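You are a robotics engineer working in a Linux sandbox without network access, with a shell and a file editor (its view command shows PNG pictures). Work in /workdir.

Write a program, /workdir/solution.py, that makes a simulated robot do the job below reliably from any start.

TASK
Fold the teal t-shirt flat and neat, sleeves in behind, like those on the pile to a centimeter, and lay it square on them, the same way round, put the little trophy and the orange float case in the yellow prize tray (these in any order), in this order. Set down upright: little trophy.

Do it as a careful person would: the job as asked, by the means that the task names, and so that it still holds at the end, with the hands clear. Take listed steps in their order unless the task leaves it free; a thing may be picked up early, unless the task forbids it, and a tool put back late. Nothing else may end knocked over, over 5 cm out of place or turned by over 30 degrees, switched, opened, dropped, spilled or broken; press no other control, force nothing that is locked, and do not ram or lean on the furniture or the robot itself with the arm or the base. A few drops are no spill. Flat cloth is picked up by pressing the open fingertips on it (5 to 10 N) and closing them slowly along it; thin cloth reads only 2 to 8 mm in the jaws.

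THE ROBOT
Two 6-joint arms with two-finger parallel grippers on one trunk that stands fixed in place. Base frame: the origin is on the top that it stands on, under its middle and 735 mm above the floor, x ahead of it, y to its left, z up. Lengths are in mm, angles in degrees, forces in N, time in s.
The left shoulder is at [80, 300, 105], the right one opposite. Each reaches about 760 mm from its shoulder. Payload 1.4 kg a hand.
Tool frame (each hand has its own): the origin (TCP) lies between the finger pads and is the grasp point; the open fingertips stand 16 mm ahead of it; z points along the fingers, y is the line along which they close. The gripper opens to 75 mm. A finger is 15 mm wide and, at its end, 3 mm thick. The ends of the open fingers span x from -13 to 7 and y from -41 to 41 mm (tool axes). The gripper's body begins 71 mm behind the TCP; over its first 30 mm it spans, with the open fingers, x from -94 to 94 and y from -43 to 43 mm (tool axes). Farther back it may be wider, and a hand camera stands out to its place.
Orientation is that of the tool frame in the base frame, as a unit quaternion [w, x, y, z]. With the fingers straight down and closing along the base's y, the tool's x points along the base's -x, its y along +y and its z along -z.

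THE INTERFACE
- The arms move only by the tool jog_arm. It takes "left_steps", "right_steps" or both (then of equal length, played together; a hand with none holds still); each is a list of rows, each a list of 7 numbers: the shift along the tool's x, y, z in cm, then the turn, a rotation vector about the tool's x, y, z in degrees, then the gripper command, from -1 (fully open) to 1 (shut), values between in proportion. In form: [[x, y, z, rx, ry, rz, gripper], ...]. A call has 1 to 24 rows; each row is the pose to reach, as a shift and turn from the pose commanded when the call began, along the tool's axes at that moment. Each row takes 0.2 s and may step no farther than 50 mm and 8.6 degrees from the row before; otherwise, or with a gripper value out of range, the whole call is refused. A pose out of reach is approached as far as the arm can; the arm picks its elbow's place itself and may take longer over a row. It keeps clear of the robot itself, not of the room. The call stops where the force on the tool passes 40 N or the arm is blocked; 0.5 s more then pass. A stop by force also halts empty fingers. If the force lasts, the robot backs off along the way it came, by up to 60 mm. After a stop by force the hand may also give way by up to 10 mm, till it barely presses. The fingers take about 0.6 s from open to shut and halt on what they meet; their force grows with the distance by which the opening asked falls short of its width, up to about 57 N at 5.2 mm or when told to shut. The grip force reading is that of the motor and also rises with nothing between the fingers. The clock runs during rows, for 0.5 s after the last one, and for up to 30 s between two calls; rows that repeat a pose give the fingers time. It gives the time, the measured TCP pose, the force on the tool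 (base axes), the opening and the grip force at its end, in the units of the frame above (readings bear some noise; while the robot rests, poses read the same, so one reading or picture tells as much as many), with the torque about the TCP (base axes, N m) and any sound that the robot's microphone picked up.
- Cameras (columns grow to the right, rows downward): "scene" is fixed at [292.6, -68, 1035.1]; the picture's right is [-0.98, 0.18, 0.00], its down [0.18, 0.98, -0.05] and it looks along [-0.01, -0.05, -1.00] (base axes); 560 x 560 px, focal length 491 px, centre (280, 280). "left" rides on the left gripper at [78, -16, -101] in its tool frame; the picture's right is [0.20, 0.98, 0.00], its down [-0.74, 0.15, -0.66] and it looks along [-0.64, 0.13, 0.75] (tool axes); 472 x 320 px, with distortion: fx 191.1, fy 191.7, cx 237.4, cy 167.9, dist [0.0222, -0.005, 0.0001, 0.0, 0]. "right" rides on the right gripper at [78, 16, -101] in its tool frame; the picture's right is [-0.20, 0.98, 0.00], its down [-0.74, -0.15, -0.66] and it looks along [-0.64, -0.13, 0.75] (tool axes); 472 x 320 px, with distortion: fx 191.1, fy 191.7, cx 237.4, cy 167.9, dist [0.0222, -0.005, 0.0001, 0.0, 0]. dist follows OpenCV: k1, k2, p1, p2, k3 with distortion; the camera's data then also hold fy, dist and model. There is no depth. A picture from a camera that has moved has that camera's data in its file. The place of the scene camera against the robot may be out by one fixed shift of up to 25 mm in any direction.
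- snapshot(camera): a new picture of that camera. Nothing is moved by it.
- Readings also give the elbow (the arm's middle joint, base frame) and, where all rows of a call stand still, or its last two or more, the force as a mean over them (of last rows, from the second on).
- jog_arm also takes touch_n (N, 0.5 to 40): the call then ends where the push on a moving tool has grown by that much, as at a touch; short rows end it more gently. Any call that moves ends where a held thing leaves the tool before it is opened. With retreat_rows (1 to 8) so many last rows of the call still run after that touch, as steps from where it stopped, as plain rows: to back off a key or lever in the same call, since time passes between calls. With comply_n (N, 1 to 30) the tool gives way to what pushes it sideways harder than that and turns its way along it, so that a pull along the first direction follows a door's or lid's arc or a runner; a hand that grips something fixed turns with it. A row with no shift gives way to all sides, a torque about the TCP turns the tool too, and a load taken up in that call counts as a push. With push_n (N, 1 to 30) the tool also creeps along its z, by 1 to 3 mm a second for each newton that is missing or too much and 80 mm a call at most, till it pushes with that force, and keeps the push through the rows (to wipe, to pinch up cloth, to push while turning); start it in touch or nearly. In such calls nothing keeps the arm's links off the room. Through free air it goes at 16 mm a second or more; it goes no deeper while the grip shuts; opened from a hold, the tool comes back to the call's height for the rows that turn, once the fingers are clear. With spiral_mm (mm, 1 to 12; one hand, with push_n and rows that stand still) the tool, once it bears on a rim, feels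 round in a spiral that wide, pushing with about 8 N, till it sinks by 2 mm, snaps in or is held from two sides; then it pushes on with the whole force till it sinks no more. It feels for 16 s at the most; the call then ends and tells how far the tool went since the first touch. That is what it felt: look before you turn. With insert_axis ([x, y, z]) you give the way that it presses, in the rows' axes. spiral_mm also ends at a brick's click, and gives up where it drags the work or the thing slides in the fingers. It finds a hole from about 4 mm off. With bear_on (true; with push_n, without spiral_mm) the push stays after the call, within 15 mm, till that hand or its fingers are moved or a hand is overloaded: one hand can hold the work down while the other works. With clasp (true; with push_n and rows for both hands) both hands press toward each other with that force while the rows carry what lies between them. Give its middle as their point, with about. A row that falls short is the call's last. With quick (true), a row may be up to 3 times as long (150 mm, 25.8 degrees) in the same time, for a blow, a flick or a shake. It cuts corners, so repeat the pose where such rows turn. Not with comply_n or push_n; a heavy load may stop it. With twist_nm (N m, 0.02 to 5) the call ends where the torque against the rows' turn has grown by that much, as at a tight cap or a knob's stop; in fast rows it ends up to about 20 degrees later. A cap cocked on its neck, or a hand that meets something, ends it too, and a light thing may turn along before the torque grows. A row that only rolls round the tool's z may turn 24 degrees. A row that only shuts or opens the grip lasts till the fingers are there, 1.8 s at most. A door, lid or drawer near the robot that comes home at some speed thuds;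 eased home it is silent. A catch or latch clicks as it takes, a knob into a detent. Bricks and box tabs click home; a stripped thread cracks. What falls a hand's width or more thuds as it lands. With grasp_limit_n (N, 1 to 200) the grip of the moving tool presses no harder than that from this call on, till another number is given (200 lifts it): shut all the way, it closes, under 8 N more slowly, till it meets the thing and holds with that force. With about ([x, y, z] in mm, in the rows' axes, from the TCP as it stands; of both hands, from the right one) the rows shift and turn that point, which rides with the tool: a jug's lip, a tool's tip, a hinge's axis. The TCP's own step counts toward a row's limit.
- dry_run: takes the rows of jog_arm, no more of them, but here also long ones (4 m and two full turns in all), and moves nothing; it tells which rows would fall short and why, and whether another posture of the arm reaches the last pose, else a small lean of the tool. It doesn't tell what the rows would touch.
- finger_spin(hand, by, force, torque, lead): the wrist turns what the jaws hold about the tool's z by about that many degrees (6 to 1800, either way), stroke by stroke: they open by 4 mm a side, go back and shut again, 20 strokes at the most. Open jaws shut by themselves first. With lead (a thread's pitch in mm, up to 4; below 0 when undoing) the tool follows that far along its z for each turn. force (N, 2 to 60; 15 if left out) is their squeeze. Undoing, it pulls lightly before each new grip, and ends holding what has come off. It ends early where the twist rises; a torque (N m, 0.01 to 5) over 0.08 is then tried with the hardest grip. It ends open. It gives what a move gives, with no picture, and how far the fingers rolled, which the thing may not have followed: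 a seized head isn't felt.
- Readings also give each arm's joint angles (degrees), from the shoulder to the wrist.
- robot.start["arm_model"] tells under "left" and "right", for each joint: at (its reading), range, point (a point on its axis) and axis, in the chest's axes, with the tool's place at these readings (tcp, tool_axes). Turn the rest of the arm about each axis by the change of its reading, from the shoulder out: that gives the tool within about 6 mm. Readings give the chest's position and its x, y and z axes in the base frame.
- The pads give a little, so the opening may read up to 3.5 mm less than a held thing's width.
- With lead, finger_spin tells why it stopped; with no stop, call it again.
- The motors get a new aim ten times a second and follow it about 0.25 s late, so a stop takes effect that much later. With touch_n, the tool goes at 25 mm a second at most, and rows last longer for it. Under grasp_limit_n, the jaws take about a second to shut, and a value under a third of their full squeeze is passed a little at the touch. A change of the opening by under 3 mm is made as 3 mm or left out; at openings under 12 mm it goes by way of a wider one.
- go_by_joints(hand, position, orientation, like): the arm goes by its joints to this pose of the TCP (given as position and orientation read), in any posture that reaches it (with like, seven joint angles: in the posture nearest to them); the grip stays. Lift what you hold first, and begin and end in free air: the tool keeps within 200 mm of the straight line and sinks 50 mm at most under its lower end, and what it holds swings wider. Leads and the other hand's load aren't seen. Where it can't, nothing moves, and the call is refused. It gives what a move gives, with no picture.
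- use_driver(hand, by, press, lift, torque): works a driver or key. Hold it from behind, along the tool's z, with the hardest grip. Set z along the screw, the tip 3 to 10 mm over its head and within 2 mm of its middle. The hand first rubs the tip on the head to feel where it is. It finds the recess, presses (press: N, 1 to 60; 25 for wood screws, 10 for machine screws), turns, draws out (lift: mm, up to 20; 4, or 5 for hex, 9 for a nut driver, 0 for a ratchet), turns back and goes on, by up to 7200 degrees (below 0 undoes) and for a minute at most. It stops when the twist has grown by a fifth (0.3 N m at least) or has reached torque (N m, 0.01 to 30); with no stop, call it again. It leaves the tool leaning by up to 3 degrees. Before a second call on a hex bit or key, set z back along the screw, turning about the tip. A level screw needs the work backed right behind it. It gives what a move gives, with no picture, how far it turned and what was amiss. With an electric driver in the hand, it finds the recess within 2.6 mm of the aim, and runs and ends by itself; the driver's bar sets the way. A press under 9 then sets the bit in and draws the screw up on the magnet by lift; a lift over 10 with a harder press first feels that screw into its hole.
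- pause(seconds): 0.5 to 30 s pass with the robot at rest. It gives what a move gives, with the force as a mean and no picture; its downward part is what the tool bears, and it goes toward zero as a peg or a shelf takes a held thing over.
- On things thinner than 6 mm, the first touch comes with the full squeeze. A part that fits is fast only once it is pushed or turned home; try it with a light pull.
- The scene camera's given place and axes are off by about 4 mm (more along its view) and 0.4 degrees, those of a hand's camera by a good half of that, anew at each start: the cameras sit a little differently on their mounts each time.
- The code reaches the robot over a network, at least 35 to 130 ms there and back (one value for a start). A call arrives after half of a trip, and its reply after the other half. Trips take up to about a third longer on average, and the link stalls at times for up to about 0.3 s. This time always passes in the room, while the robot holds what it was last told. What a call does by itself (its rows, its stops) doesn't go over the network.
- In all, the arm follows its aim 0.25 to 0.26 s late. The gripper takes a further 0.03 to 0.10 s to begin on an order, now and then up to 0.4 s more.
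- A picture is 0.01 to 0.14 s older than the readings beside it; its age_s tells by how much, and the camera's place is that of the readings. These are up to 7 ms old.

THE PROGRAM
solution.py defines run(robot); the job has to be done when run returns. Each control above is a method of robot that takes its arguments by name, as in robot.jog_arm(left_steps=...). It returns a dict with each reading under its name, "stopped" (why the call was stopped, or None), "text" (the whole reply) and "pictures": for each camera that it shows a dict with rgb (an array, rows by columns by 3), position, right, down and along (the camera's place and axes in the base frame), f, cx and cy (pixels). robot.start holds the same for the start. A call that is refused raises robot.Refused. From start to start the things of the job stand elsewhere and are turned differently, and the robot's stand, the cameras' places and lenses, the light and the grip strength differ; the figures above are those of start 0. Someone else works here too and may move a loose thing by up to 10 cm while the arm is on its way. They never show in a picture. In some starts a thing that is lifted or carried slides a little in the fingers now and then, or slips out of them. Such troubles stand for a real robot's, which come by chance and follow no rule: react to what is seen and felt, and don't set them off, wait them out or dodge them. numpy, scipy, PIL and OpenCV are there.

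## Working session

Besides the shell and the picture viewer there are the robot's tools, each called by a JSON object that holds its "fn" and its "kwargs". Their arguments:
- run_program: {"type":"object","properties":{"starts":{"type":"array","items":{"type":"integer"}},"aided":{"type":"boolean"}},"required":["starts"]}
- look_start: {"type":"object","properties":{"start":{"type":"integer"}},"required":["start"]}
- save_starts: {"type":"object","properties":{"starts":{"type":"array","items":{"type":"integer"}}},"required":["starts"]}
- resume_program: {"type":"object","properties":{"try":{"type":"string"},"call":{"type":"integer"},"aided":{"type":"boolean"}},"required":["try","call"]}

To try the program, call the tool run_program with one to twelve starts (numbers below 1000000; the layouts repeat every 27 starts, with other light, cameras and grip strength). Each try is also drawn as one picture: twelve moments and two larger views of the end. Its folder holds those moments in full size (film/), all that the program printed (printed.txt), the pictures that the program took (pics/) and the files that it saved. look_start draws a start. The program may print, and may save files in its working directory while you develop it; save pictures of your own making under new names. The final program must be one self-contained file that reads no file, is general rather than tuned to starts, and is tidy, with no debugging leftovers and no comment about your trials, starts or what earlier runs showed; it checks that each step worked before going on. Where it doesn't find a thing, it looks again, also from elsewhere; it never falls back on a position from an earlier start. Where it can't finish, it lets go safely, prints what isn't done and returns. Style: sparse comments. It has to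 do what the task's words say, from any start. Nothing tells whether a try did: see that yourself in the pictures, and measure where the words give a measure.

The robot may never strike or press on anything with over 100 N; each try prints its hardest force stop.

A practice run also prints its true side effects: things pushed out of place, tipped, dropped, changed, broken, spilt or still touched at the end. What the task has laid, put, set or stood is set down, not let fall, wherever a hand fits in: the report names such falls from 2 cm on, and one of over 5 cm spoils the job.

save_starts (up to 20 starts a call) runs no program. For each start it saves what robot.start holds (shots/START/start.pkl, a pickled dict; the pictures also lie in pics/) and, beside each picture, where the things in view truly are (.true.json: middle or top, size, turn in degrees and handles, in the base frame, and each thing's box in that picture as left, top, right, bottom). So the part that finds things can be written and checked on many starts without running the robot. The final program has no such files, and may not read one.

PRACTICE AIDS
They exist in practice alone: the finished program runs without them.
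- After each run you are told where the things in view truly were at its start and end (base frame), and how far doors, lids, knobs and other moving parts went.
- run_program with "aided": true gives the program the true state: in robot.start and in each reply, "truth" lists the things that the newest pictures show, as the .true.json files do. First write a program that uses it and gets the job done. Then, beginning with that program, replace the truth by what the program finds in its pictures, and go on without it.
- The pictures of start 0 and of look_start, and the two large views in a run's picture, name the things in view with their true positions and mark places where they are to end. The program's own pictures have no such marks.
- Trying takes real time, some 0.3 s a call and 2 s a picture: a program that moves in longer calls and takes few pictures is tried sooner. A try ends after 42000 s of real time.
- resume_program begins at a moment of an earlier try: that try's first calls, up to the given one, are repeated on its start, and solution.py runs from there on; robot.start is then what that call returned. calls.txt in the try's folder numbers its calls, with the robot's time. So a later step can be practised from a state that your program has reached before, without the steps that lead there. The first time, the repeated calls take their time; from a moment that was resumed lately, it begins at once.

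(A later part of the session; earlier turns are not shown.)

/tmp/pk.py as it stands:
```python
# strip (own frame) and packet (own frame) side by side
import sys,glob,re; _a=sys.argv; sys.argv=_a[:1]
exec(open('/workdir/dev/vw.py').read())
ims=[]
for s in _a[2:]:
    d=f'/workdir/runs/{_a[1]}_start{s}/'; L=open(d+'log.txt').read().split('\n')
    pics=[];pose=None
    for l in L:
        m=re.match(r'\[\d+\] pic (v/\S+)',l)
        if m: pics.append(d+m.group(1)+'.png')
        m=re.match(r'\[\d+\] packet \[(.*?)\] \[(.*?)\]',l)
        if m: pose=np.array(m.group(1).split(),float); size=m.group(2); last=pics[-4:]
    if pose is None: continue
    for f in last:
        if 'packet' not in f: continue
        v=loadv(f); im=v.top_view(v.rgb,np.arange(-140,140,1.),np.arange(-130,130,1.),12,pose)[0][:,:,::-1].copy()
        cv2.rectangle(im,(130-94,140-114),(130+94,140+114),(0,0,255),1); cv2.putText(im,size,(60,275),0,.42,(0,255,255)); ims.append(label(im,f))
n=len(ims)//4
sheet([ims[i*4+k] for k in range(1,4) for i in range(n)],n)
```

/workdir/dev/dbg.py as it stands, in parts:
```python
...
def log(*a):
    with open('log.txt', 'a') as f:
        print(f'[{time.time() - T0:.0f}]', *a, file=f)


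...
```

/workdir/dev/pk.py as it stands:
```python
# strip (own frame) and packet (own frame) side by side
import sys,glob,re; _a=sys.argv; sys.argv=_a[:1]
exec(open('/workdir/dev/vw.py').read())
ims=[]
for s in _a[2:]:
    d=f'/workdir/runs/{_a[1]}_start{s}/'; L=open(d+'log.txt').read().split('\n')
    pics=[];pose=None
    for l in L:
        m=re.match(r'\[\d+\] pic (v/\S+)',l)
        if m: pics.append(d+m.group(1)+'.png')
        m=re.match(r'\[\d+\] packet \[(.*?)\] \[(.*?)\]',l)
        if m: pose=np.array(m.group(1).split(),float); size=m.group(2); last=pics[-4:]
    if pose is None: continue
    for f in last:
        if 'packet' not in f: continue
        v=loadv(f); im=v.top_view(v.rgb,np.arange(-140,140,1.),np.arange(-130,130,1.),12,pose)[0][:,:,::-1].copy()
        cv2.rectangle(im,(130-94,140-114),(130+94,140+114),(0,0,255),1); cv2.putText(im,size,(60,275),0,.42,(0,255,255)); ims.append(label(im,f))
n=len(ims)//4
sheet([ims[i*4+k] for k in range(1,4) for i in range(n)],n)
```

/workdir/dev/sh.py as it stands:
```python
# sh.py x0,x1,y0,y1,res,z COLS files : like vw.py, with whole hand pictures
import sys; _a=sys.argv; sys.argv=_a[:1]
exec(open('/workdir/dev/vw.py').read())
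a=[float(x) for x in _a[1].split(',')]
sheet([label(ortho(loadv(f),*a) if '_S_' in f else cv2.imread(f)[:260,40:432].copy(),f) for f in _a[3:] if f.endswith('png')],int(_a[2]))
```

View /workdir/dev/o.png

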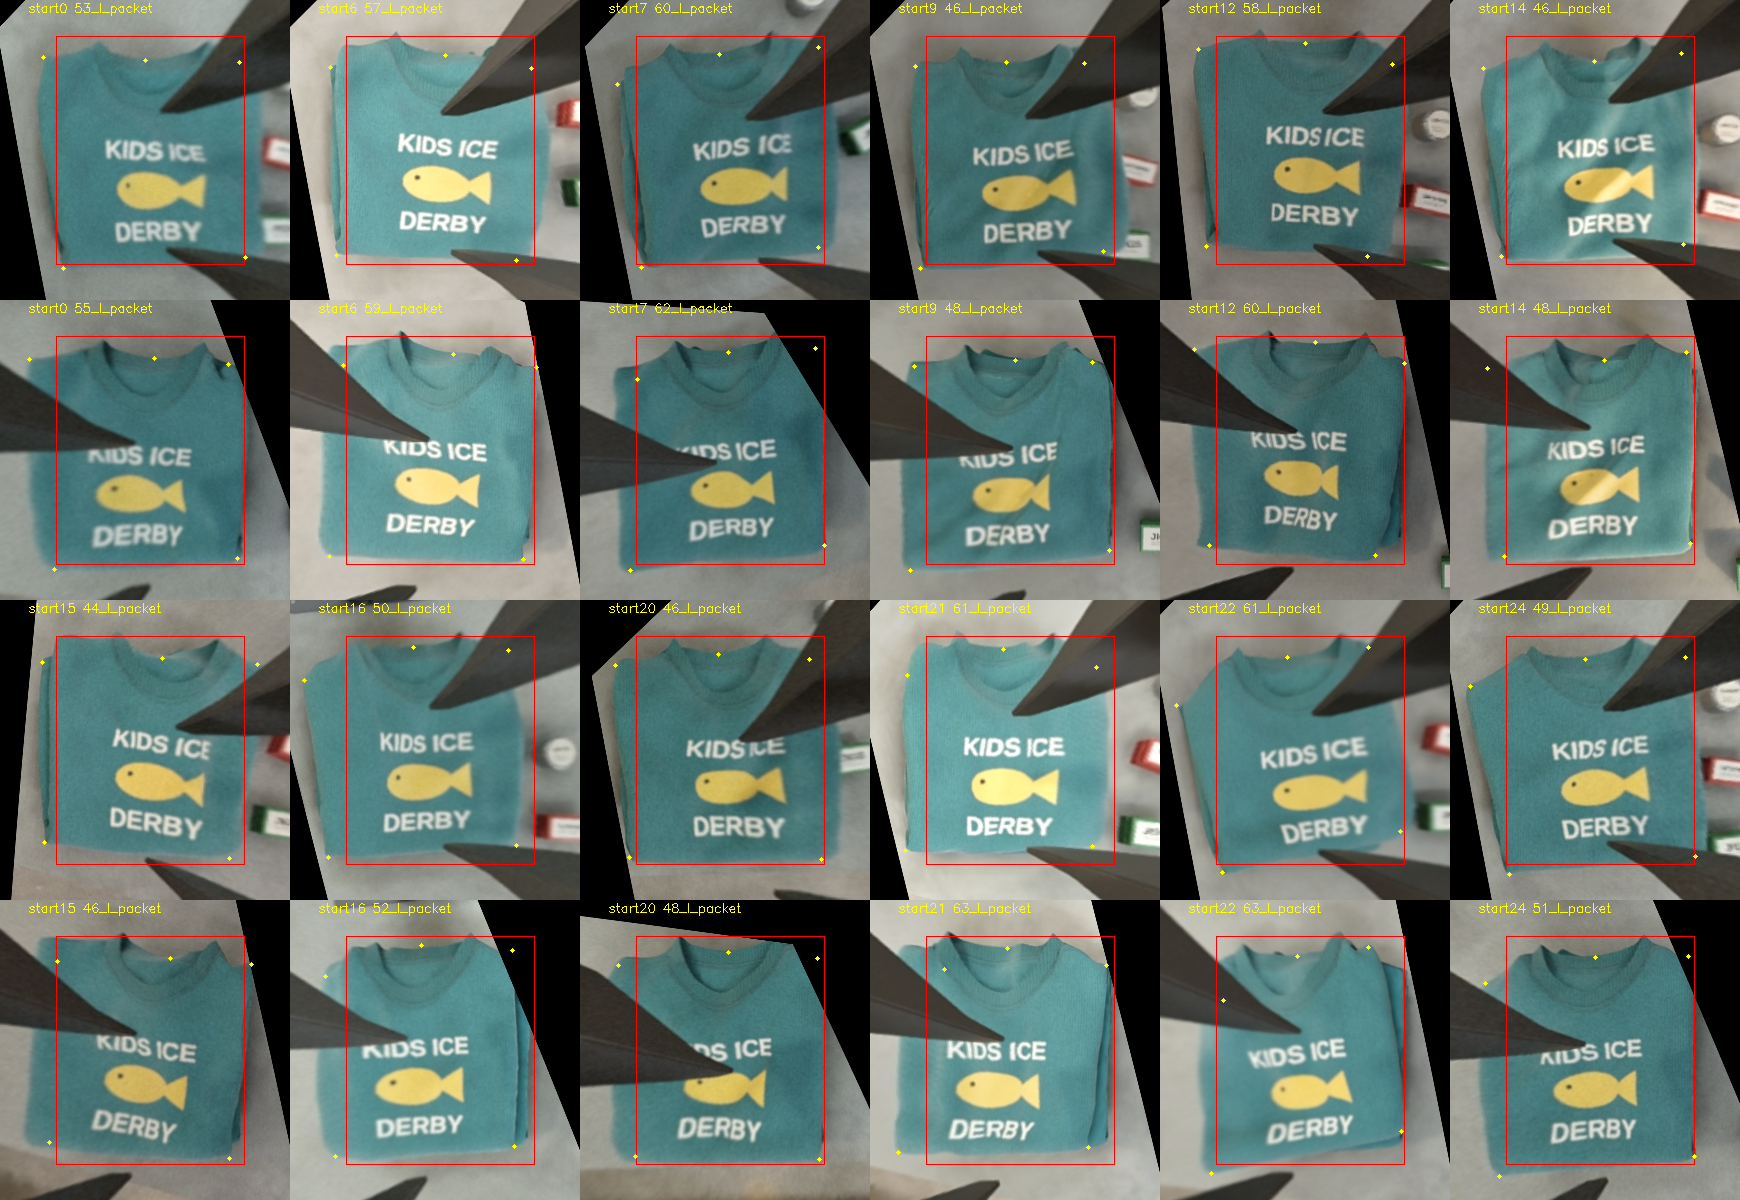

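```bash
cd /workdir; for s in 0 6 7 9 12 14 15 16 20 21 22 24; do echo "== $s"; grep -hE '^\[[0-9]+\] (fish|CORN (before|laid|hand|stroke)|on pile)' runs/045_start$s/log.txt | head -9 | cut -d' ' -f2- | sed 's/pile \[.*//; s/CORN //' | cut -c1-140 | grep -v '^on $' | head -5;  grep -hE '^\[[0-9]+\] on pile' runs/045_start$s/log.txt | cut -d' ' -f4- | sed 's/\] \(-\?[0-9.]*\) .*/] \1/' | tr '\n' ' '; echo; done
```

```text
== 0
fish in packet [34.5 -4. ] -0.07880614354283466
before [-102 -353   18] [ 103 -361    9] [  96 -183    6] [ -91 -189    2] neck [-111. -276.    2.] hem [ -79. -290.   10.  -85. -247.   10.
hand [-14.1  62. ] 63.46165664026604
laid [ -81 -121   57] [115 -85  61] [81 90 65] [-92  70  66] neck [-98. -17.  43.] hem [-80. -48.  51. -75.  14.  58.] top 88.0 
stroke [48.7 72.8] [30.  4.] hand [23.3  1.1] 51
[-0.1 -4.3] 9.4 [13.4  5.3] -1.1 [7.4 2.7] -0.2 [6.  3.1] -0.4 [4.3 2.2] -0.3 
== 6
fish in packet [33.6  4.7] -1.8328400856044595
before [ -97 -364   21] [ 103 -373   19] [ 114 -185   17] [ -95 -187   24] neck [-106. -268.    2.] hem [ -78. -305.    9.  -76. -250.   10.
hand [-15.7  67.1] 68.7243304158178
laid [-105  -98   57] [  95 -106   50] [103  83  51] [-97  81  46] neck [-108.    8.   49.] hem [-93. -48.  51. -77.  21.  57.] top 77.0 
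stroke [49.7 62.4] [30.  4.] hand [22.8  3.4] 49
[-8.2 -5.2] 0.9 [1.9 2.7] -7.7 [ 0.8 -1.8] -5.3 [ 0.6 -1.9] -4.2 [ 0.4 -0.4] -3.5 
== 7
fish in packet [36.5  7.2] 6.32016215008926
before [ -86 -367    2] [ 102 -359   19] [  96 -175   16] [-109 -193   22] neck [-106. -268.    2.] hem [ -79. -303.    9.  -86. -249.   17.
hand [-15.4  62.2] 64.74331991420988
laid [ -75 -113   54] [111 -92  52] [82 94 51] [-106   75   55] neck [-102.  -11.   43.] hem [-69. -50.  50. -79.  17.  57.] top 86.0 
stroke [49.8 67.2] [30.  4.] hand [28.4  3.7] 51
[-7.6 -2.1] 0.4 [6.5 4.8] -7.4 [-0.1  0.7] -4.7 [ 0.4 -0.7] -3.7 [ 1.  -0.6] -3.2 [-0.1 -1. ] -3.2 
== 9
fish in packet [34.4  0.3] 4.622465460822212
before [ -97 -366   17] [ 104 -369   22] [ 101 -183   31] [-103 -200   16] neck [-108. -281.    2.] hem [ -78. -294.   10.  -73. -252.    8.
hand [-15.4  58.2] 60.687834774657524
laid [ -86 -115   55] [113 -98  64] [83 88 56] [-86  69  49] neck [-96. -20.  43.] hem [-75. -47.  53. -67.  14.  56.] top 87.0 
stroke [47.2 68. ] [30.  4.] hand [27.1  3.2] 55
[-3.7 -7.6] 6.7 [9.4 3.3] -7.2 [ 4.7 -2.1] 0.2 
== 12
fish in packet [27.7  1.1] -3.691032746718605
before [ -96 -365    5] [ 105 -363    9] [ 103 -188   24] [-100 -190   21] neck [-105. -270.    2.] hem [ -69. -285.   14.  -75. -243.   14.
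hand [-17.1  58.5] 62.1735528820887
laid [-110 -116   48] [  88 -110   46] [96 64 57] [-97  89  46] neck [-115.   -3.   42.] hem [-97. -47.  52. -81.  27.  54.] top 85.0 
stroke [45.6 54.8] [30.  4.] hand [24.6  3.2] 52
[-11.6 -12.9] 0.5 [ 0.3 -5.8] -5.1 [ 0.8 -0.6] -5.7 [0.2 0.8] -5.4 [-0.9 -0.9] -4.5 [ 1.  -0.4] -3.7 [-1.8 -2.6] 0.1 
== 14
fish in packet [36.6  7.1] 4.619114400659157
before [ -83 -357   16] [ 109 -363    8] [ 108 -176   17] [ -99 -185   19] neck [ -93. -262.    2.] hem [ -75. -293.   10.  -72. -258.   13.
hand [-18.   60.6] 63.61316420398055
laid [ -82 -122   46] [106 -98  51] [87 86 49] [-104   80   46] neck [-95. -11.  43.] hem [-86. -64.  52. -79.   2.  58.] top 80.0 
stroke [46.1 65.5] [30.  4.] hand [26.2  3.7] 47
[-8.2 -7.4] 2.7 [4.3 2.6] -8.3 [-1.9 -4.7] -0.1 
== 15
fish in packet [33.8 -0.1] -9.070389891569107
before [ -94 -358   18] [ 105 -368    9] [  99 -182   24] [ -79 -178    4] neck [-105. -264.    8.] hem [ -74. -301.   11.  -75. -245.   12.
hand [-17.3  63.8] 64.85247085170118
laid [-108 -109   50] [  90 -108   49] [90 79 67] [-103   85   51] neck [-98.  -0.  44.] hem [-94. -54.  54. -87.  27.  59.] top 81.0 
stroke [32.7 65. ] [30.  4.] hand [27.4  5.2] 52
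[-15.8 -10.5] 6.8 [-1.3  0.4] -2.4 
== 16
fish in packet [33.   3.4] 1.909282009104544
before [ -92 -365   26] [ 107 -369   16] [ 110 -182   21] [ -96 -181   25] neck [-100. -267.    2.] hem [ -79. -298.   16.  -78. -246.   10.
hand [-16.1  62.5] 63.99441878210115
laid [ -88 -113   28] [102 -98  50] [84 89 57] [-106   85   49] neck [-108.   -1.   51.] hem [-93. -66.  54. -83.  19.  55.] top 82.0 
stroke [46. 49.] [30.  4.] hand [22.8  0.5] 49
[-6.8 -5.3] 2.5 [1.8 0.7] -5.9 [-2.3 -3. ] -2.2 [-1.7 -1.3] -1.4 
== 20
fish in packet [32.9  0.5] -0.2110305012932372
before [-103 -356   22] [ 107 -372   10] [ 103 -183   24] [-102 -190   20] neck [-108. -274.    2.] hem [ -75. -299.   13.  -73. -248.    8.
hand [-15.4  60.9] 65.33674471321604
laid [ -91 -117   52] [111 -98  49] [86 89 62] [-103   73   49] neck [-105.  -14.   43.] hem [-79. -61.  52. -65.  17.  52.] top 84.0 
stroke [44.9 67.3] [30.  4.] hand [33.2  5.6] 53
[-5.9 -7.4] 7.1 [8.4 4.7] -5.9 [ 0.1 -1.5] 1.9 
== 21
fish in packet [36.5 -3.1] 0.3897046394810104
before [ -99 -358   23] [  96 -368   21] [  96 -185   17] [-100 -187   21] neck [-106. -280.    4.] hem [ -88. -299.   10.  -83. -252.   14.
hand [-15.4  57. ] 59.26391586534644
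laid [-105  -92   68] [  85 -111   60] [89 71 52] [-89  91  43] neck [-105.   -7.   45.] hem [-97. -41.  52. -82.  20.  57.] top 84.0 
stroke [47.6 54.8] [30.  4.] hand [25.5  4. ] 55
[-9.3 -5.2] -0.7 [5.5 3.2] -10.0 [-0.  -0.7] -5.7 [ 0.3 -0.5] -5.9 [-0.4  0.3] -5.6 [ 1.  -0.8] -4.3 [ 1.2 -0.4] -4.4 [-0.2 -1. ] -3.2 
== 22
fish in packet [37.5  5.9] 9.915333627398383
before [ -90 -370    4] [ 105 -363   20] [  96 -177   17] [ -96 -183    2] neck [-108. -270.    2.] hem [ -84. -302.    9.  -92. -247.   13.
hand [-17.4  56.3] 58.37872497063713
laid [ -88 -122   15] [  99 -102   63] [78 81 51] [-106   70   49] neck [-108.   -6.   43.] hem [-94. -85.  52. -88.  22.  58.] top 82.0 
stroke [50.5 59.4] [30.  4.] hand [25.5  3.8] 51
[-12.  -6.] -2.0 [2.4 6.1] -16.6 [-1.3 -7.9] -9.2 [-1.1 -1. ] -7.0 [ 1.  -1.7] -4.6 [ 0.9 -1.8] -4.3 [ 0.7 -0.8] -4.2 [ 0.6 -0.4] -4.1 
== 24
fish in packet [32.5  4.1] 4.595339634402592
before [ -91 -367   24] [ 106 -362   22] [ 104 -174    5] [-102 -186   28] neck [-103. -271.    2.] hem [ -76. -293.   14.  -77. -252.    9.
hand [-15.   56.8] 61.03792356633085
laid [ -67 -134   34] [121 -85  60] [ 82 101  53] [-104   79   53] neck [-98. -15.  43.] hem [-73. -57.  53. -70.  12.  51.] top 85.0 
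stroke [49.6 61.6] [30.  4.] hand [22.9  2.8] 52
[-1.5 -7.6] 6.5 [10. -0.] -1.9 [ 7.5 -1. ] -0.2 [ 4.8 -1.9] 0.5 
```

```bash
cd /workdir; python3 dev/pk.py 045 0 6 7 9 12 14 15; cp dev/o.png dev/o2.png
```

```text
(no output)
```

View /workdir/dev/o2.png

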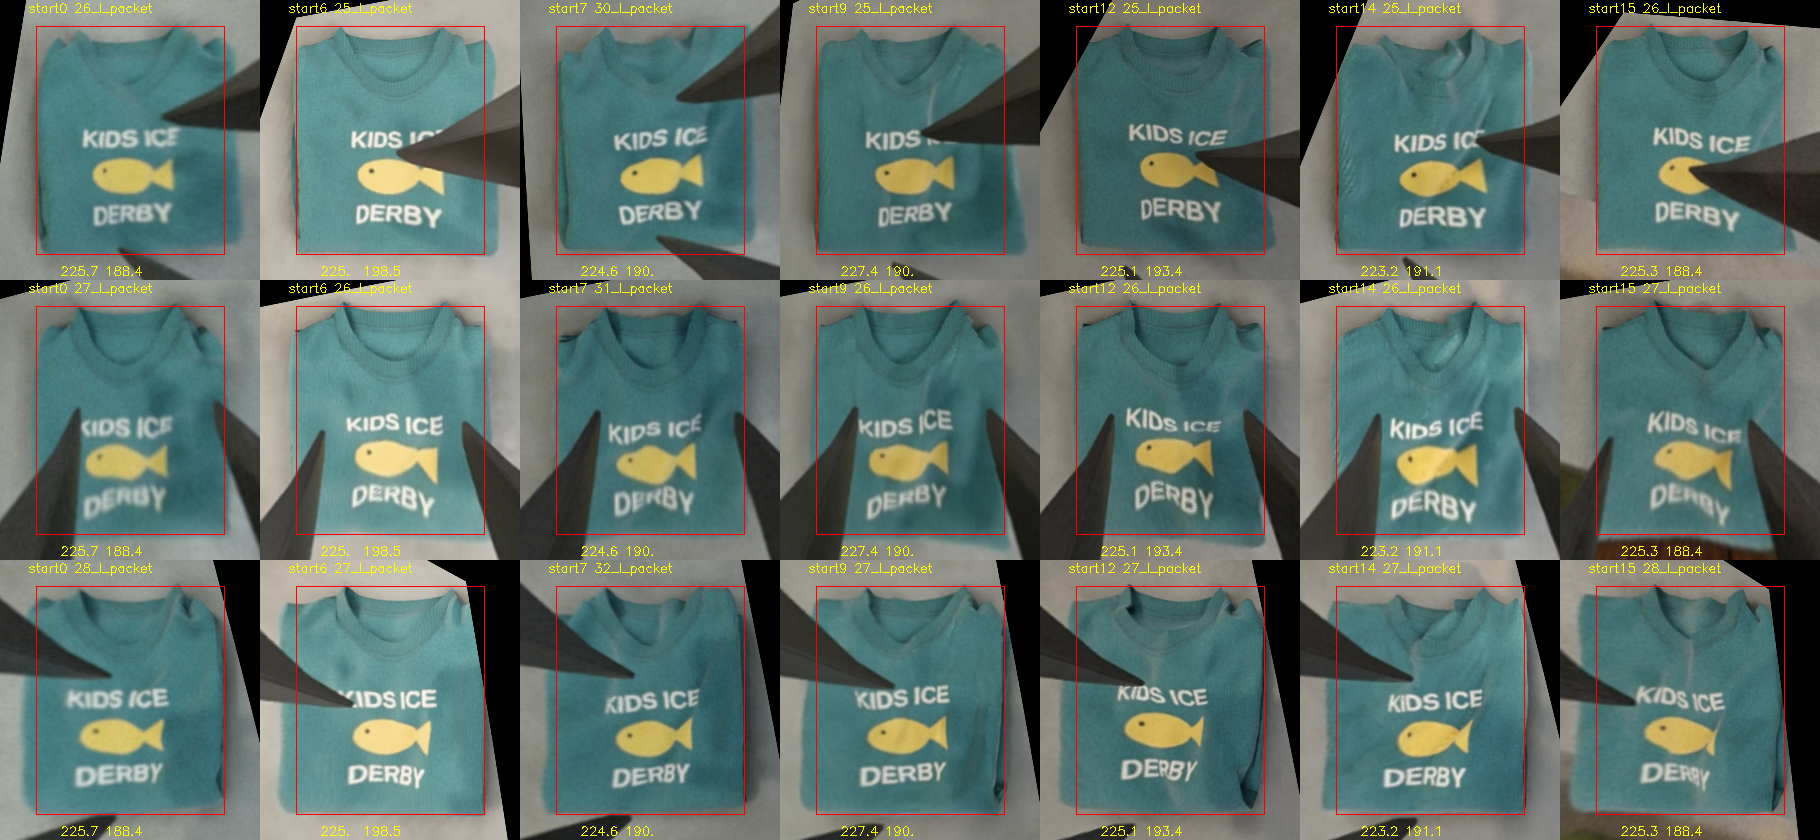

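```bash
cd /workdir; cat > dev/sl.py <<'EOF'
# sl.py RUNDIRS : true points before / after the transfer
import sys,re,numpy as np
for d in sys.argv[1:]:
    L=[l for l in open(d+'/log.txt') if re.match(r'\[\d+\] CORN (before|edge|laid|onpile|mid)',l)]
    out=[]
    for l in L:
        x=np.array(re.findall(r'-?\d+\.?\d*',l.split('CORN')[1]),float); c=x[:12].reshape(4,3); n=x[12:15]; h=x[15:21].reshape(2,3)
        out.append((l.split()[2],f"R {n[1]-c[0,1]:4.0f} L {c[3,1]-n[1]:4.0f} foldW {c[2,1]-c[1,1]:4.0f} lenR {c[1,0]-c[0,0]:4.0f} lenL {c[2,0]-c[3,0]:4.0f} hemsep {h[1,1]-h[0,1]:4.0f} top {x[21]:.0f}"))
    if len(out)>2: print(d[5:].ljust(12),' | '.join(o[1] for o in (out[0],[o for o in out if o[0]=='laid'][0],out[-1])))
EOF
python3 dev/sl.py runs/043_* runs/045_*; python3 dev/sh.py 250,650,100,600,1.4,30 5 $(ls runs/045_start14/v/*{l_edge,l_over,S_laid}.png runs/045_start24/v/*{l_edge,l_over,S_laid}.png runs/045_start9/v/*{l_edge,l_over,S_laid}.png | sort -V)
```

```text
043_start1   R   84 L   71 foldW  187 lenR  202 lenL  215 hemsep   64 top 33 | R  100 L   54 foldW  183 lenR  199 lenL  188 hemsep   90 top 91 | R  103 L   51 foldW  194 lenR  200 lenL  192 hemsep   87 top 92
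043_start10  R   97 L   76 foldW  201 lenR  200 lenL  205 hemsep   88 top 36 | R  103 L   80 foldW  193 lenR  200 lenL  181 hemsep   95 top 81 | R  104 L   80 foldW  192 lenR  206 lenL  184 hemsep   97 top 81
043_start18  R   83 L   80 foldW  187 lenR  202 lenL  208 hemsep   60 top 36 | R  103 L   88 foldW  186 lenR  198 lenL  178 hemsep   81 top 84 | R  108 L   94 foldW  192 lenR  199 lenL  177 hemsep   85 top 76
043_start19  R   65 L   92 foldW  196 lenR  196 lenL  207 hemsep   70 top 33 | R   83 L  105 foldW  195 lenR  196 lenL  177 hemsep  102 top 86 | R   78 L  103 foldW  196 lenR  198 lenL  180 hemsep  103 top 86
043_start4   R   77 L   92 foldW  188 lenR  208 lenL  200 hemsep   58 top 37 | R   85 L  101 foldW  186 lenR  205 lenL  167 hemsep   75 top 88 | R   87 L  100 foldW  187 lenR  212 lenL  166 hemsep   78 top 88
045_start0   R   77 L   87 foldW  178 lenR  205 lenL  187 hemsep   43 top 37 | R  104 L   87 foldW  175 lenR  196 lenL  173 hemsep   62 top 88 | R  107 L   81 foldW  176 lenR  202 lenL  187 hemsep   65 top 77
045_start12  R   95 L   80 foldW  175 lenR  201 lenL  203 hemsep   42 top 44 | R  113 L   92 foldW  174 lenR  198 lenL  193 hemsep   74 top 85 | R  112 L   92 foldW  167 lenR  196 lenL  200 hemsep   71 top 72
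045_start14  R   95 L   77 foldW  187 lenR  192 lenL  207 hemsep   35 top 34 | R  111 L   91 foldW  184 lenR  188 lenL  191 hemsep   66 top 80 | R  115 L   87 foldW  187 lenR  191 lenL  196 hemsep   61 top 75
045_start15  R   94 L   86 foldW  186 lenR  199 lenL  178 hemsep   56 top 38 | R  109 L   85 foldW  187 lenR  198 lenL  193 hemsep   81 top 81 | R  123 L   86 foldW  185 lenR  188 lenL  192 hemsep   81 top 75
045_start16  R   98 L   86 foldW  187 lenR  199 lenL  206 hemsep   52 top 35 | R  112 L   86 foldW  187 lenR  190 lenL  190 hemsep   85 top 82 | R  114 L   95 foldW  186 lenR  191 lenL  197 hemsep   84 top 73
045_start20  R   82 L   84 foldW  189 lenR  210 lenL  205 hemsep   51 top 35 | R  103 L   87 foldW  187 lenR  202 lenL  189 hemsep   78 top 84 | R  108 L   93 foldW  189 lenR  197 lenL  202 hemsep   83 top 73
045_start21  R   78 L   93 foldW  183 lenR  195 lenL  196 hemsep   47 top 38 | R   85 L   98 foldW  182 lenR  190 lenL  178 hemsep   61 top 84 | R   95 L   99 foldW  184 lenR  193 lenL  182 hemsep   61 top 71
045_start22  R  100 L   87 foldW  186 lenR  195 lenL  192 hemsep   55 top 34 | R  116 L   76 foldW  183 lenR  187 lenL  184 hemsep  107 top 82 | R  117 L   77 foldW  181 lenR  181 lenL  185 hemsep  115 top 74
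045_start24  R   96 L   85 foldW  188 lenR  197 lenL  206 hemsep   41 top 32 | R  119 L   94 foldW  186 lenR  188 lenL  186 hemsep   69 top 85 | R  120 L   97 foldW  187 lenR  191 lenL  200 hemsep   69 top 72
045_start6   R   96 L   81 foldW  188 lenR  200 lenL  209 hemsep   55 top 33 | R  106 L   73 foldW  189 lenR  200 lenL  200 hemsep   69 top 77 | R  119 L   86 foldW  187 lenR  192 lenL  196 hemsep   73 top 73
045_start7   R   99 L   75 foldW  184 lenR  188 lenL  205 hemsep   54 top 38 | R  102 L   86 foldW  186 lenR  186 lenL  188 hemsep   67 top 86 | R  105 L   91 foldW  185 lenR  188 lenL  200 hemsep   70 top 79
045_start9   R   85 L   81 foldW  186 lenR  201 lenL  204 hemsep   42 top 38 | R   95 L   89 foldW  186 lenR  199 lenL  169 hemsep   61 top 87 | R   95 L   81 foldW  189 lenR  198 lenL  193 hemsep   61 top 74
```

View /workdir/dev/o.png

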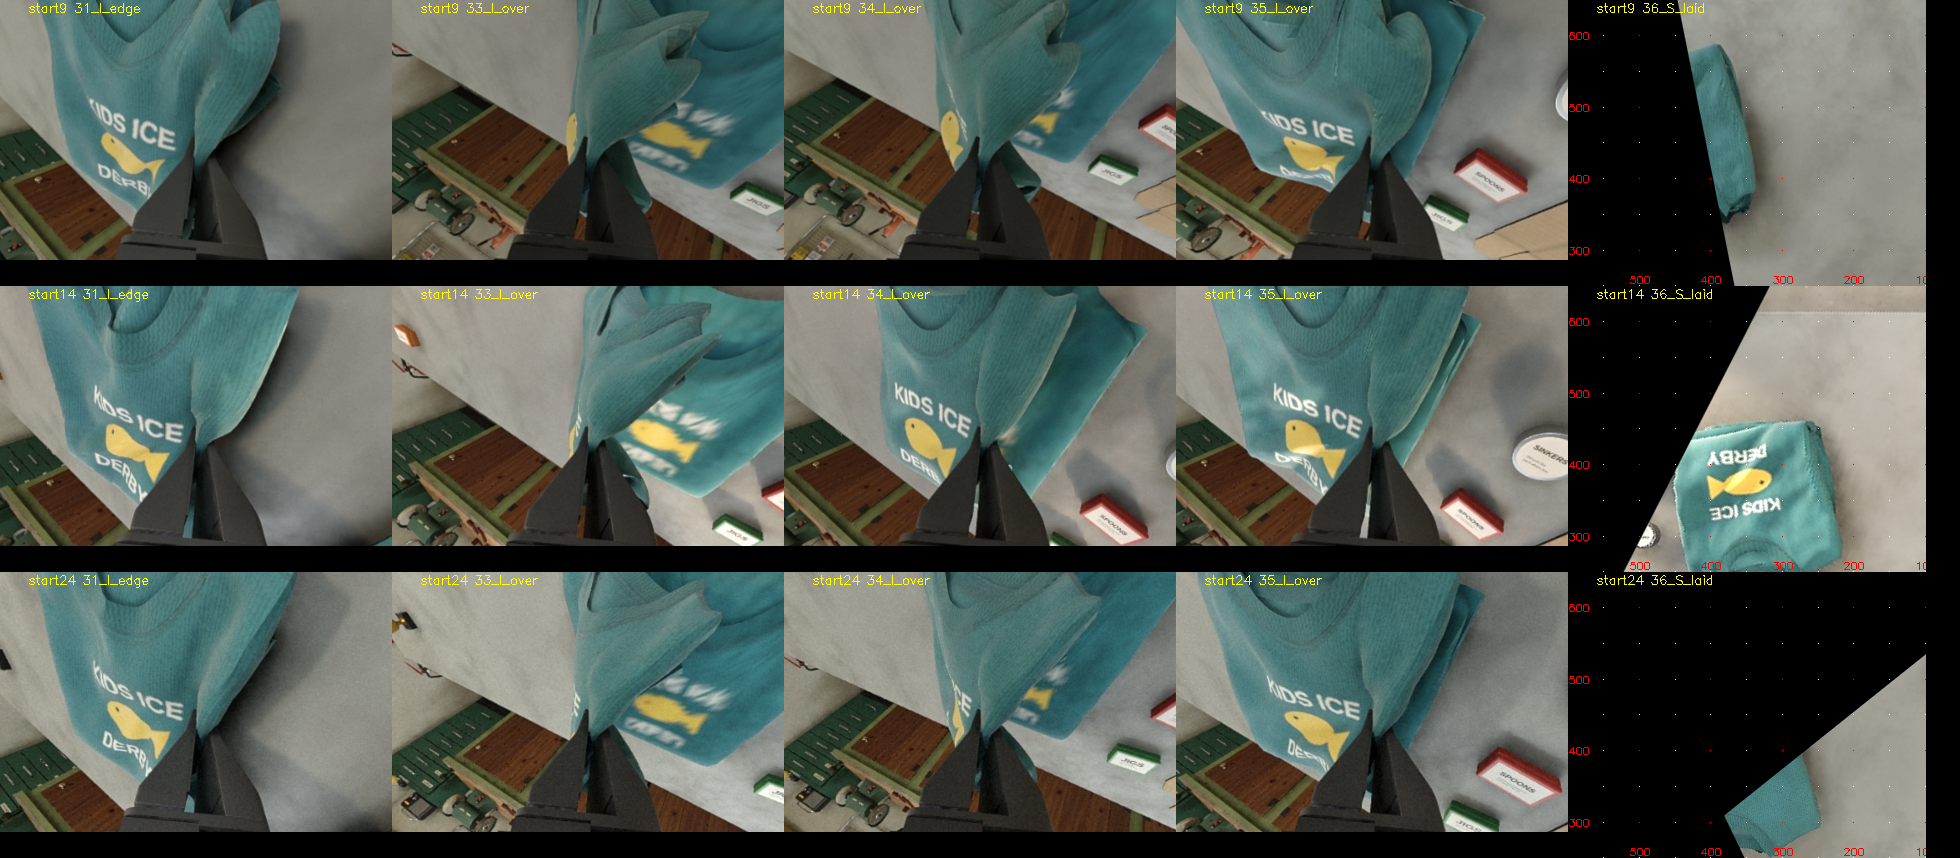

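```bash
cd /workdir; python3 - <<'EOF'
import cv2,numpy as np
ims=[]
for s in (20,14,9,16):
    im=cv2.imread(f'runs/045_start{s}/film.png'); print(im.shape)
    h,w=im.shape[:2]; ims.append(im)
print(cv2.imread('runs/045_start20/film/11_337s.png').shape)
cv2.imwrite('dev/o.png',cv2.resize(ims[0],None,fx=0.8,fy=0.8,interpolation=cv2.INTER_AREA))
EOF
grep -n "" runs/045_start20/calls.txt | sed -n '195,235p' | cut -c1-110
```

```text
(1000, 1280, 3)
(1000, 1280, 3)
(1000, 1280, 3)
(1000, 1280, 3)
(400, 640, 3)
195:195 225.2 s jog_arm
196:196 225.2 s snapshot
197:197 227.9 s jog_arm
198:198 228.0 s snapshot
199:199 229.2 s jog_arm
200:200 229.3 s snapshot
201:201 231.9 s jog_arm
202:202 232.0 s snapshot
203:203 233.5 s go_by_joints
204:204 233.6 s snapshot
205:205 235.2 s go_by_joints
206:206 236.9 s jog_arm
207:207 237.0 s snapshot
208:208 238.8 s go_by_joints
209:209 238.8 s snapshot
210:210 240.3 s go_by_joints
211:211 240.4 s snapshot
212:212 242.4 s go_by_joints
213:213 243.7 s jog_arm
214:214 245.2 s jog_arm
215:215 247.0 s jog_arm
216:216 248.4 s jog_arm
217:217 249.7 s go_by_joints
218:218 251.9 s jog_arm
219:219 252.0 s snapshot
220:220 253.9 s go_by_joints
221:221 253.9 s snapshot
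222:222 255.4 s go_by_joints
223:223 255.5 s snapshot
224:224 257.2 s go_by_joints
225:225 258.2 s jog_arm
226:226 259.7 s jog_arm
227:227 261.2 s jog_arm
228:228 262.6 s jog_arm
229:229 263.9 s go_by_joints
230:230 265.3 s jog_arm
231:231 265.4 s snapshot
232:232 267.2 s go_by_joints
233:233 267.3 s snapshot
234:234 268.8 s go_by_joints
235:235 268.9 s snapshot
```

View /workdir/dev/o.png

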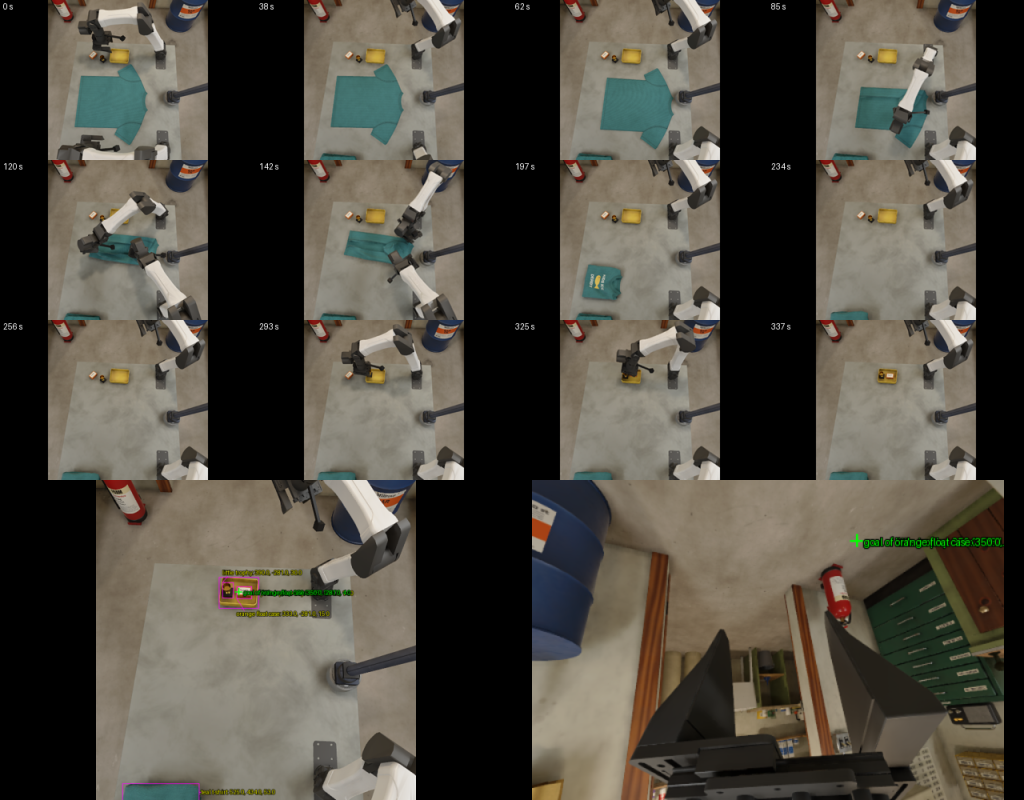

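```bash
cd /workdir; cat dev/e21.py; for s in 20 14 15; do grep -n -B3 -A6 'S_before' runs/045_start$s/log.txt | cut -c1-130 | grep -E ' t=|pic'; done; sed -n '183,194p' runs/045_start20/calls.txt; grep -hE '^\[[0-9]+\] (goal|pile )' runs/045_start*/log.txt | cut -c1-100 | paste - - - | head -14
```

```text
def corners_log(bot, tag, pile, arm=None):
    keep(bot.scene(), 'S_' + tag)
    if FAKE: return
    t = LAST['all']['teal t-shirtFalse'] if 'teal t-shirtFalse' in LAST['all'] else None
    c = np.array(t['corners']); l = local(pile, c); o = np.argsort(bearing_all(l - l.mean(0)))
    log('CORN', tag, *np.round(np.c_[l, c[:, 2]][o]).astype(int), 'neck', np.round(np.r_[local(pile, t['neck']), t['neck'][2]]), 'hem', np.round(np.c_[local(pile, np.array(t['own_corners'][:2])), np.array(t['own_corners'])[:2, 2]]).ravel(), 'top', t['top_z'], 'pile', local(pile, true_pile()), round(true_pile()[2] - pile[2]))


def bearing_all(l):
    return np.arctan2(l[:, 1], l[:, 0])


def take_edge(bot, arm, inner, yaw, gap=44, thick=7.0, most=35):
    def at(g, z, press=0):
        R = edge_axes(yaw, min(most, np.degrees(np.arcsin(thick / max(g, 10)))))
        R = within_reach(arm, with_z(inner, 10), R)
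        down = R[:, 1] * -np.sign(R[2, 1])
        return Aim(with_z(inner + down[:2] * max(g, 8) / 2, z - down[2] * max(g, 8) / 2), R, g, press)
    bot.travel(arm, at(gap, 90).tip, at(gap, 90).R)
    for z in (55, 40):
        bot.move({arm: [at(gap, z)]})
        bot.trim([arm])
    bot.move({arm: [at(gap, 10), at(gap, 0, 3)]}, step=15)
    z = bot.where(arm)[0][2] - at(gap, 0).tip[2]
    bot.move({arm: [at(g, min(z, 0), 6) for g in (gap, gap - 6, gap - 12, gap - 18, 21, 17, 14, 12, 10, 6, 0, 0)]})
    log('gap', bot.opening(arm), 'z', z, bot.where(arm)[0] - with_z(inner, 0))


def press_drag(bot, arm, pile, a, b, force=3, gap=24, across=90):
    a, b = (with_z(placed(pile, p), 48) for p in (a, b))
    R = within_reach(arm, max((a, b), key=arm.distance) + 12 * Z, edge_axes(pile[2] + across, 0))
    bot.travel(arm, a + 80 * Z, R)
    bot.move({arm: [Aim(a + 45 * Z, R, gap, 0)]})
    bot.trim([arm])
    bot.move({arm: [Aim(a + 10 * Z, R, gap, 0), Aim(a, R, gap, force - 1)]}, step=15)
    level = bot.where(arm)[0][2]
    first = local(pile, bot.where(arm)[0])
    bot.move({arm: [Aim(with_z(a, level), R, gap, force), Aim(with_z(b, level), R, gap, force)]}, step=10)
    log('CORN hand', first, local(pile, bot.where(arm)[0]), level)
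    rise(bot, [arm], 60)


def transfer(bot, pile, pose, along=-8, bite=30, path=None, strokes=()):
    arm = bot.left
    v = np.nanmedian(side_line([bot.scene()], pose, np.arange(-25., 16, 4), 95, PACKET_Z)) if not FAKE else 95
    take_edge(bot, arm, placed(pose, [along, v - bite]), pose[2])
    peek(bot, arm, 'edge')
    v0, v1 = local(pile, bot.where(arm)[0])[1], local(pose, bot.where(arm)[0])[1] + 10
    def at(v, z, lean=30):
        return Aim(with_z(placed(pile, [along, v]), z), edge_axes(pile[2], lean), 0, 0)
    for k, part in enumerate(path(v0, v1)):
        bot.move({arm: [at(*p) for p in part]}, step=25)
        bot.trim([arm])
        peek(bot, arm, f'p{k}'); corners_log(bot, f'p{k}', pile)
    log('CORN hand', local(pile, bot.where(arm)[0]), v1)
    let_go(bot, {arm: 25 * unit(pile[2] + 90)}, 24)
    corners_log(bot, 'laid', pile)
    for stroke in strokes:
        press_drag(bot, arm, pile, *stroke)
        bot.park(arm)
        corners_log(bot, 'stroke', pile)
    bot.move({arm: [arm.aim.but(gap=72)]})
    packet_views(bot, pile, 70)


def run(robot):
    bot = resume(robot, 12, '025_start12')
    bot.scene()
    pile, arm = true_pile(), bot.left
    pose, size, _ = packet_on_table(bot, np.array([375., 52, 6]), False)
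    goal = np.r_[placed(pile, [0, -272]), pile[2]]
    shove(bot, arm, pose, goal)
    pose, size, _ = packet_on_table(bot, goal, False)
    corners_log(bot, 'before', pile)
    up = lambda v0, top: [(v0, 30), (v0 + 10, 100), (v0 + 50, top), (-50, top + 5)]
    steep = lambda v0, v1: [up(v0, 150), [(v1 - 60, 150)], [(v1 - 26, 112), (v1 - 10, 75), (v1, 56)]]
    V = [dict(path=steep, strokes=[([70, 62], [96, 62]), ([-62, 55], [-88, 55])])][nth()]
    transfer(bot, pile, pose, **V)
256:[3690] pic v/30_S_before
258-[3696]  t=209.8 l aim=[492.3 253.6  93.5] d=[ 3.  -3.1 -2.9] dr=[ 0.3 -0.7 -0.5] F=[-1.1 -1.6  1. ] gap=70.0 gf=0.0 
259-[3700]  t=211.0 l aim=[492.3 253.6  58.5] d=[-0.2 -0.4  1.1] dr=[-0.6 -4.3 -0.2] F=[13.2  0.1  3.1] gap=47.9 gf=0.0 
260-[3702]  t=211.8 l aim=[492.3 253.6  43.5] d=[ 0.7 -1.1  1.4] dr=[-0.3 -2.3 -0.1] F=[ 0.9 -0.3  1.1] gap=47.9 gf=0.1 
261-[3723]  t=213.0 l aim=[492.3 253.6   3.5] d=[-1.   1.4 -2.3] dr=[ 0.1  0.1 -0.1] F=[11.9 -0.7  4.4] gap=47.9 gf=0.2 
262-[4099]  t=220.9 l aim=[491.4 233.2   0. ] d=[-1.8  4.7  0. ] dr=[ 0.5  0.4 -0.1] F=[-2.1  0.8  5.2] gap=7.3 gf=18.2 
257:[3409] pic v/30_S_before
259-[3414]  t=207.4 l aim=[352.2 153.4  93.5] d=[ 1.7 -0.5  1.3] dr=[-0.2 -0.9  0.1] F=[-6.4  2.6 -2.1] gap=70.0 gf=0.1 
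260-[3416]  t=208.2 l aim=[352.2 153.4  58.5] d=[0.3 1.3 4. ] dr=[-0.  -0.2  0.3] F=[ 2.3 -1.5  2.9] gap=47.9 gf=0.0 
261-[3419]  t=209.1 l aim=[352.2 153.4  43.5] d=[ 0.3 -0.5  3. ] dr=[ 0.1 -0.1  0.1] F=[-0.4  0.9  1.3] gap=47.9 gf=0.0 
262-[3440]  t=210.3 l aim=[352.2 153.4   3.5] d=[-0.3  2.2 -1.9] dr=[0.3 0.4 0.2] F=[ 1.8 -1.6  5. ] gap=47.9 gf=0.6 
263-[3760]  t=218.2 l aim=[354.  133.    0.4] d=[-3.2  0.9  1.1] dr=[0.1 0.8 0.1] F=[-1.2  1.6  6.3] gap=6.2 gf=23.2 
262:[3831] pic v/31_S_before
264-[3836]  t=210.6 l aim=[444.2  81.6  93.5] d=[-0.8 -3.6  2. ] dr=[ 0.2 -0.6 -0.5] F=[-7.2  2.2 -3.4] gap=70.0 gf=0.0 
265-[3841]  t=211.9 l aim=[444.2  81.6  58.5] d=[-0.1 -0.7  1.1] dr=[-0.  -0.1 -0.1] F=[ 1.2 -0.3 -0.5] gap=47.9 gf=0.1 
266-[3844]  t=212.6 l aim=[444.2  81.6  43.5] d=[-0.9 -0.3 -0.9] dr=[ 0.1  0.1 -0.1] F=[-2.1  0.3  2.2] gap=47.9 gf=0.1 
267-[3875]  t=213.8 l aim=[444.2  81.6   3.5] d=[0.3 1.1 0.7] dr=[0.3 0.1 0. ] F=[ 4.2 -1.7  6.8] gap=48.3 gf=0.5 
268-[4228]  t=221.7 l aim=[450.1  62.    2.3] d=[-0.8  3.1  0.8] dr=[ 0.1  0.5 -0.2] F=[-0.5  1.6  6.3] gap=7.0 gf=8.0 
183 204.7 s snapshot
184 206.5 s go_by_joints
185 206.5 s snapshot
186 208.1 s go_by_joints
187 208.2 s snapshot
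188 209.8 s go_by_joints
189 211.0 s jog_arm
190 211.8 s jog_arm
191 213.0 s jog_arm
192 220.9 s jog_arm
193 221.0 s snapshot
194 221.1 s snapshot
[175] pile [415.1 431.6   5.8] 0.7569444444444444 true [414. 431.   7.]	[181] goal [75. 55.  0.] 5.223918953049819	[1093] goal [ 75. -55.   0.] 5.75324807363162
[3420] pile [415.1 432.6   5.9] 0.7708333333333334 true [414. 431.   7.]	[188] pile [351.8 286.    6.3] 0.6527777777777778 true [352. 287.   6.]	[192] goal [ 80. -60.   0.] 5.59148571430617
[1052] goal [75. 55.  0.] 6.021410000450706	[2905] pile [352.  286.2   6.1] 0.6111111111111112 true [352. 287.   6.]	[189] pile [345.  338.8   3.6] 0.7222222222222222 true [345. 338.   4.]
[208] goal [ 75. -55.   0.] 5.887949954327196	[1033] goal [75. 55.  0.] 5.661058957497836	[3217] pile [344.8 340.    4.2] 0.7708333333333334 true [345. 338.   4.]
[175] pile [395.4 264.6  16.5] 0.7291666666666666 true [396. 266.  16.]	[182] goal [ 75. -55.   0.] 5.023697290437093	[1350] goal [95. 25.  0.] 20.068213251384595
[3590] pile [395.8 266.6  16.9] 0.7430555555555556 true [396. 266.  16.]	[177] pile [287.5 324.1  -1.3] 0.6736111111111112 true [287. 323.  -1.]	[181] goal [ 75. -55.   0.] 5.093250253459735
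[1284] goal [75. 55.  0.] 5.836053852503536	[3440] pile [287.  320.6  -3.3] 0.6458333333333334 true [287. 323.  -1.]	[182] pile [514.3 443.5  -3.1] 0.8125 true [514. 445.  -2.]
[186] goal [75. 55.  0.] 5.61470616126398	[1186] goal [ 75. -55.   0.] 5.813213782893893	[3465] pile [514.5 445.8  -3. ] 0.7916666666666666 true [514. 445.  -2.]
[180] pile [431.7 409.4  14.8] 0.6597222222222222 true [431. 411.  16.]	[184] goal [75. 55.  0.] 5.150197906285432	[1056] goal [ 75. -55.   0.] 5.55126491424252
[3057] pile [431.6 411.2  15.2] 0.7291666666666666 true [431. 411.  16.]	[173] pile [430.7 321.3   5.3] 0.7013888888888888 true [429. 322.   6.]	[177] goal [ 75. -55.   0.] 5.142617875664239
[1009] goal [75. 55.  0.] 5.638959754174982	[2860] pile [430.6 322.1   5.5] 0.7083333333333334 true [429. 322.   6.]	[175] pile [366.8 376.2  -2.5] 0.7430555555555556 true [367. 381.  -1.]
[178] goal [ 75. -55.   0.] 5.180488773972673	[1283] goal [75. 55.  0.] 5.715696832362779	[3353] pile [366.8 377.1  -2.1] 0.7638888888888888 true [367. 381.  -1.]
[172] pile [430.2 259.3  -2. ] 0.7361111111111112 true [430. 260.  -2.]	[176] goal [ 75. -55.   0.] 5.620407239351739	[990] goal [75. 50.  0.] 7.016409667845791
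[2914] pile [430.6 259.   -2.3] 0.7291666666666666 true [430. 260.  -2.]	[182] pile [481.4 329.9 -22.9] 0.7777777777777778 true [482. 328. -22.]	[186] goal [ 75. -55.   0.] 6.609956810510946
```

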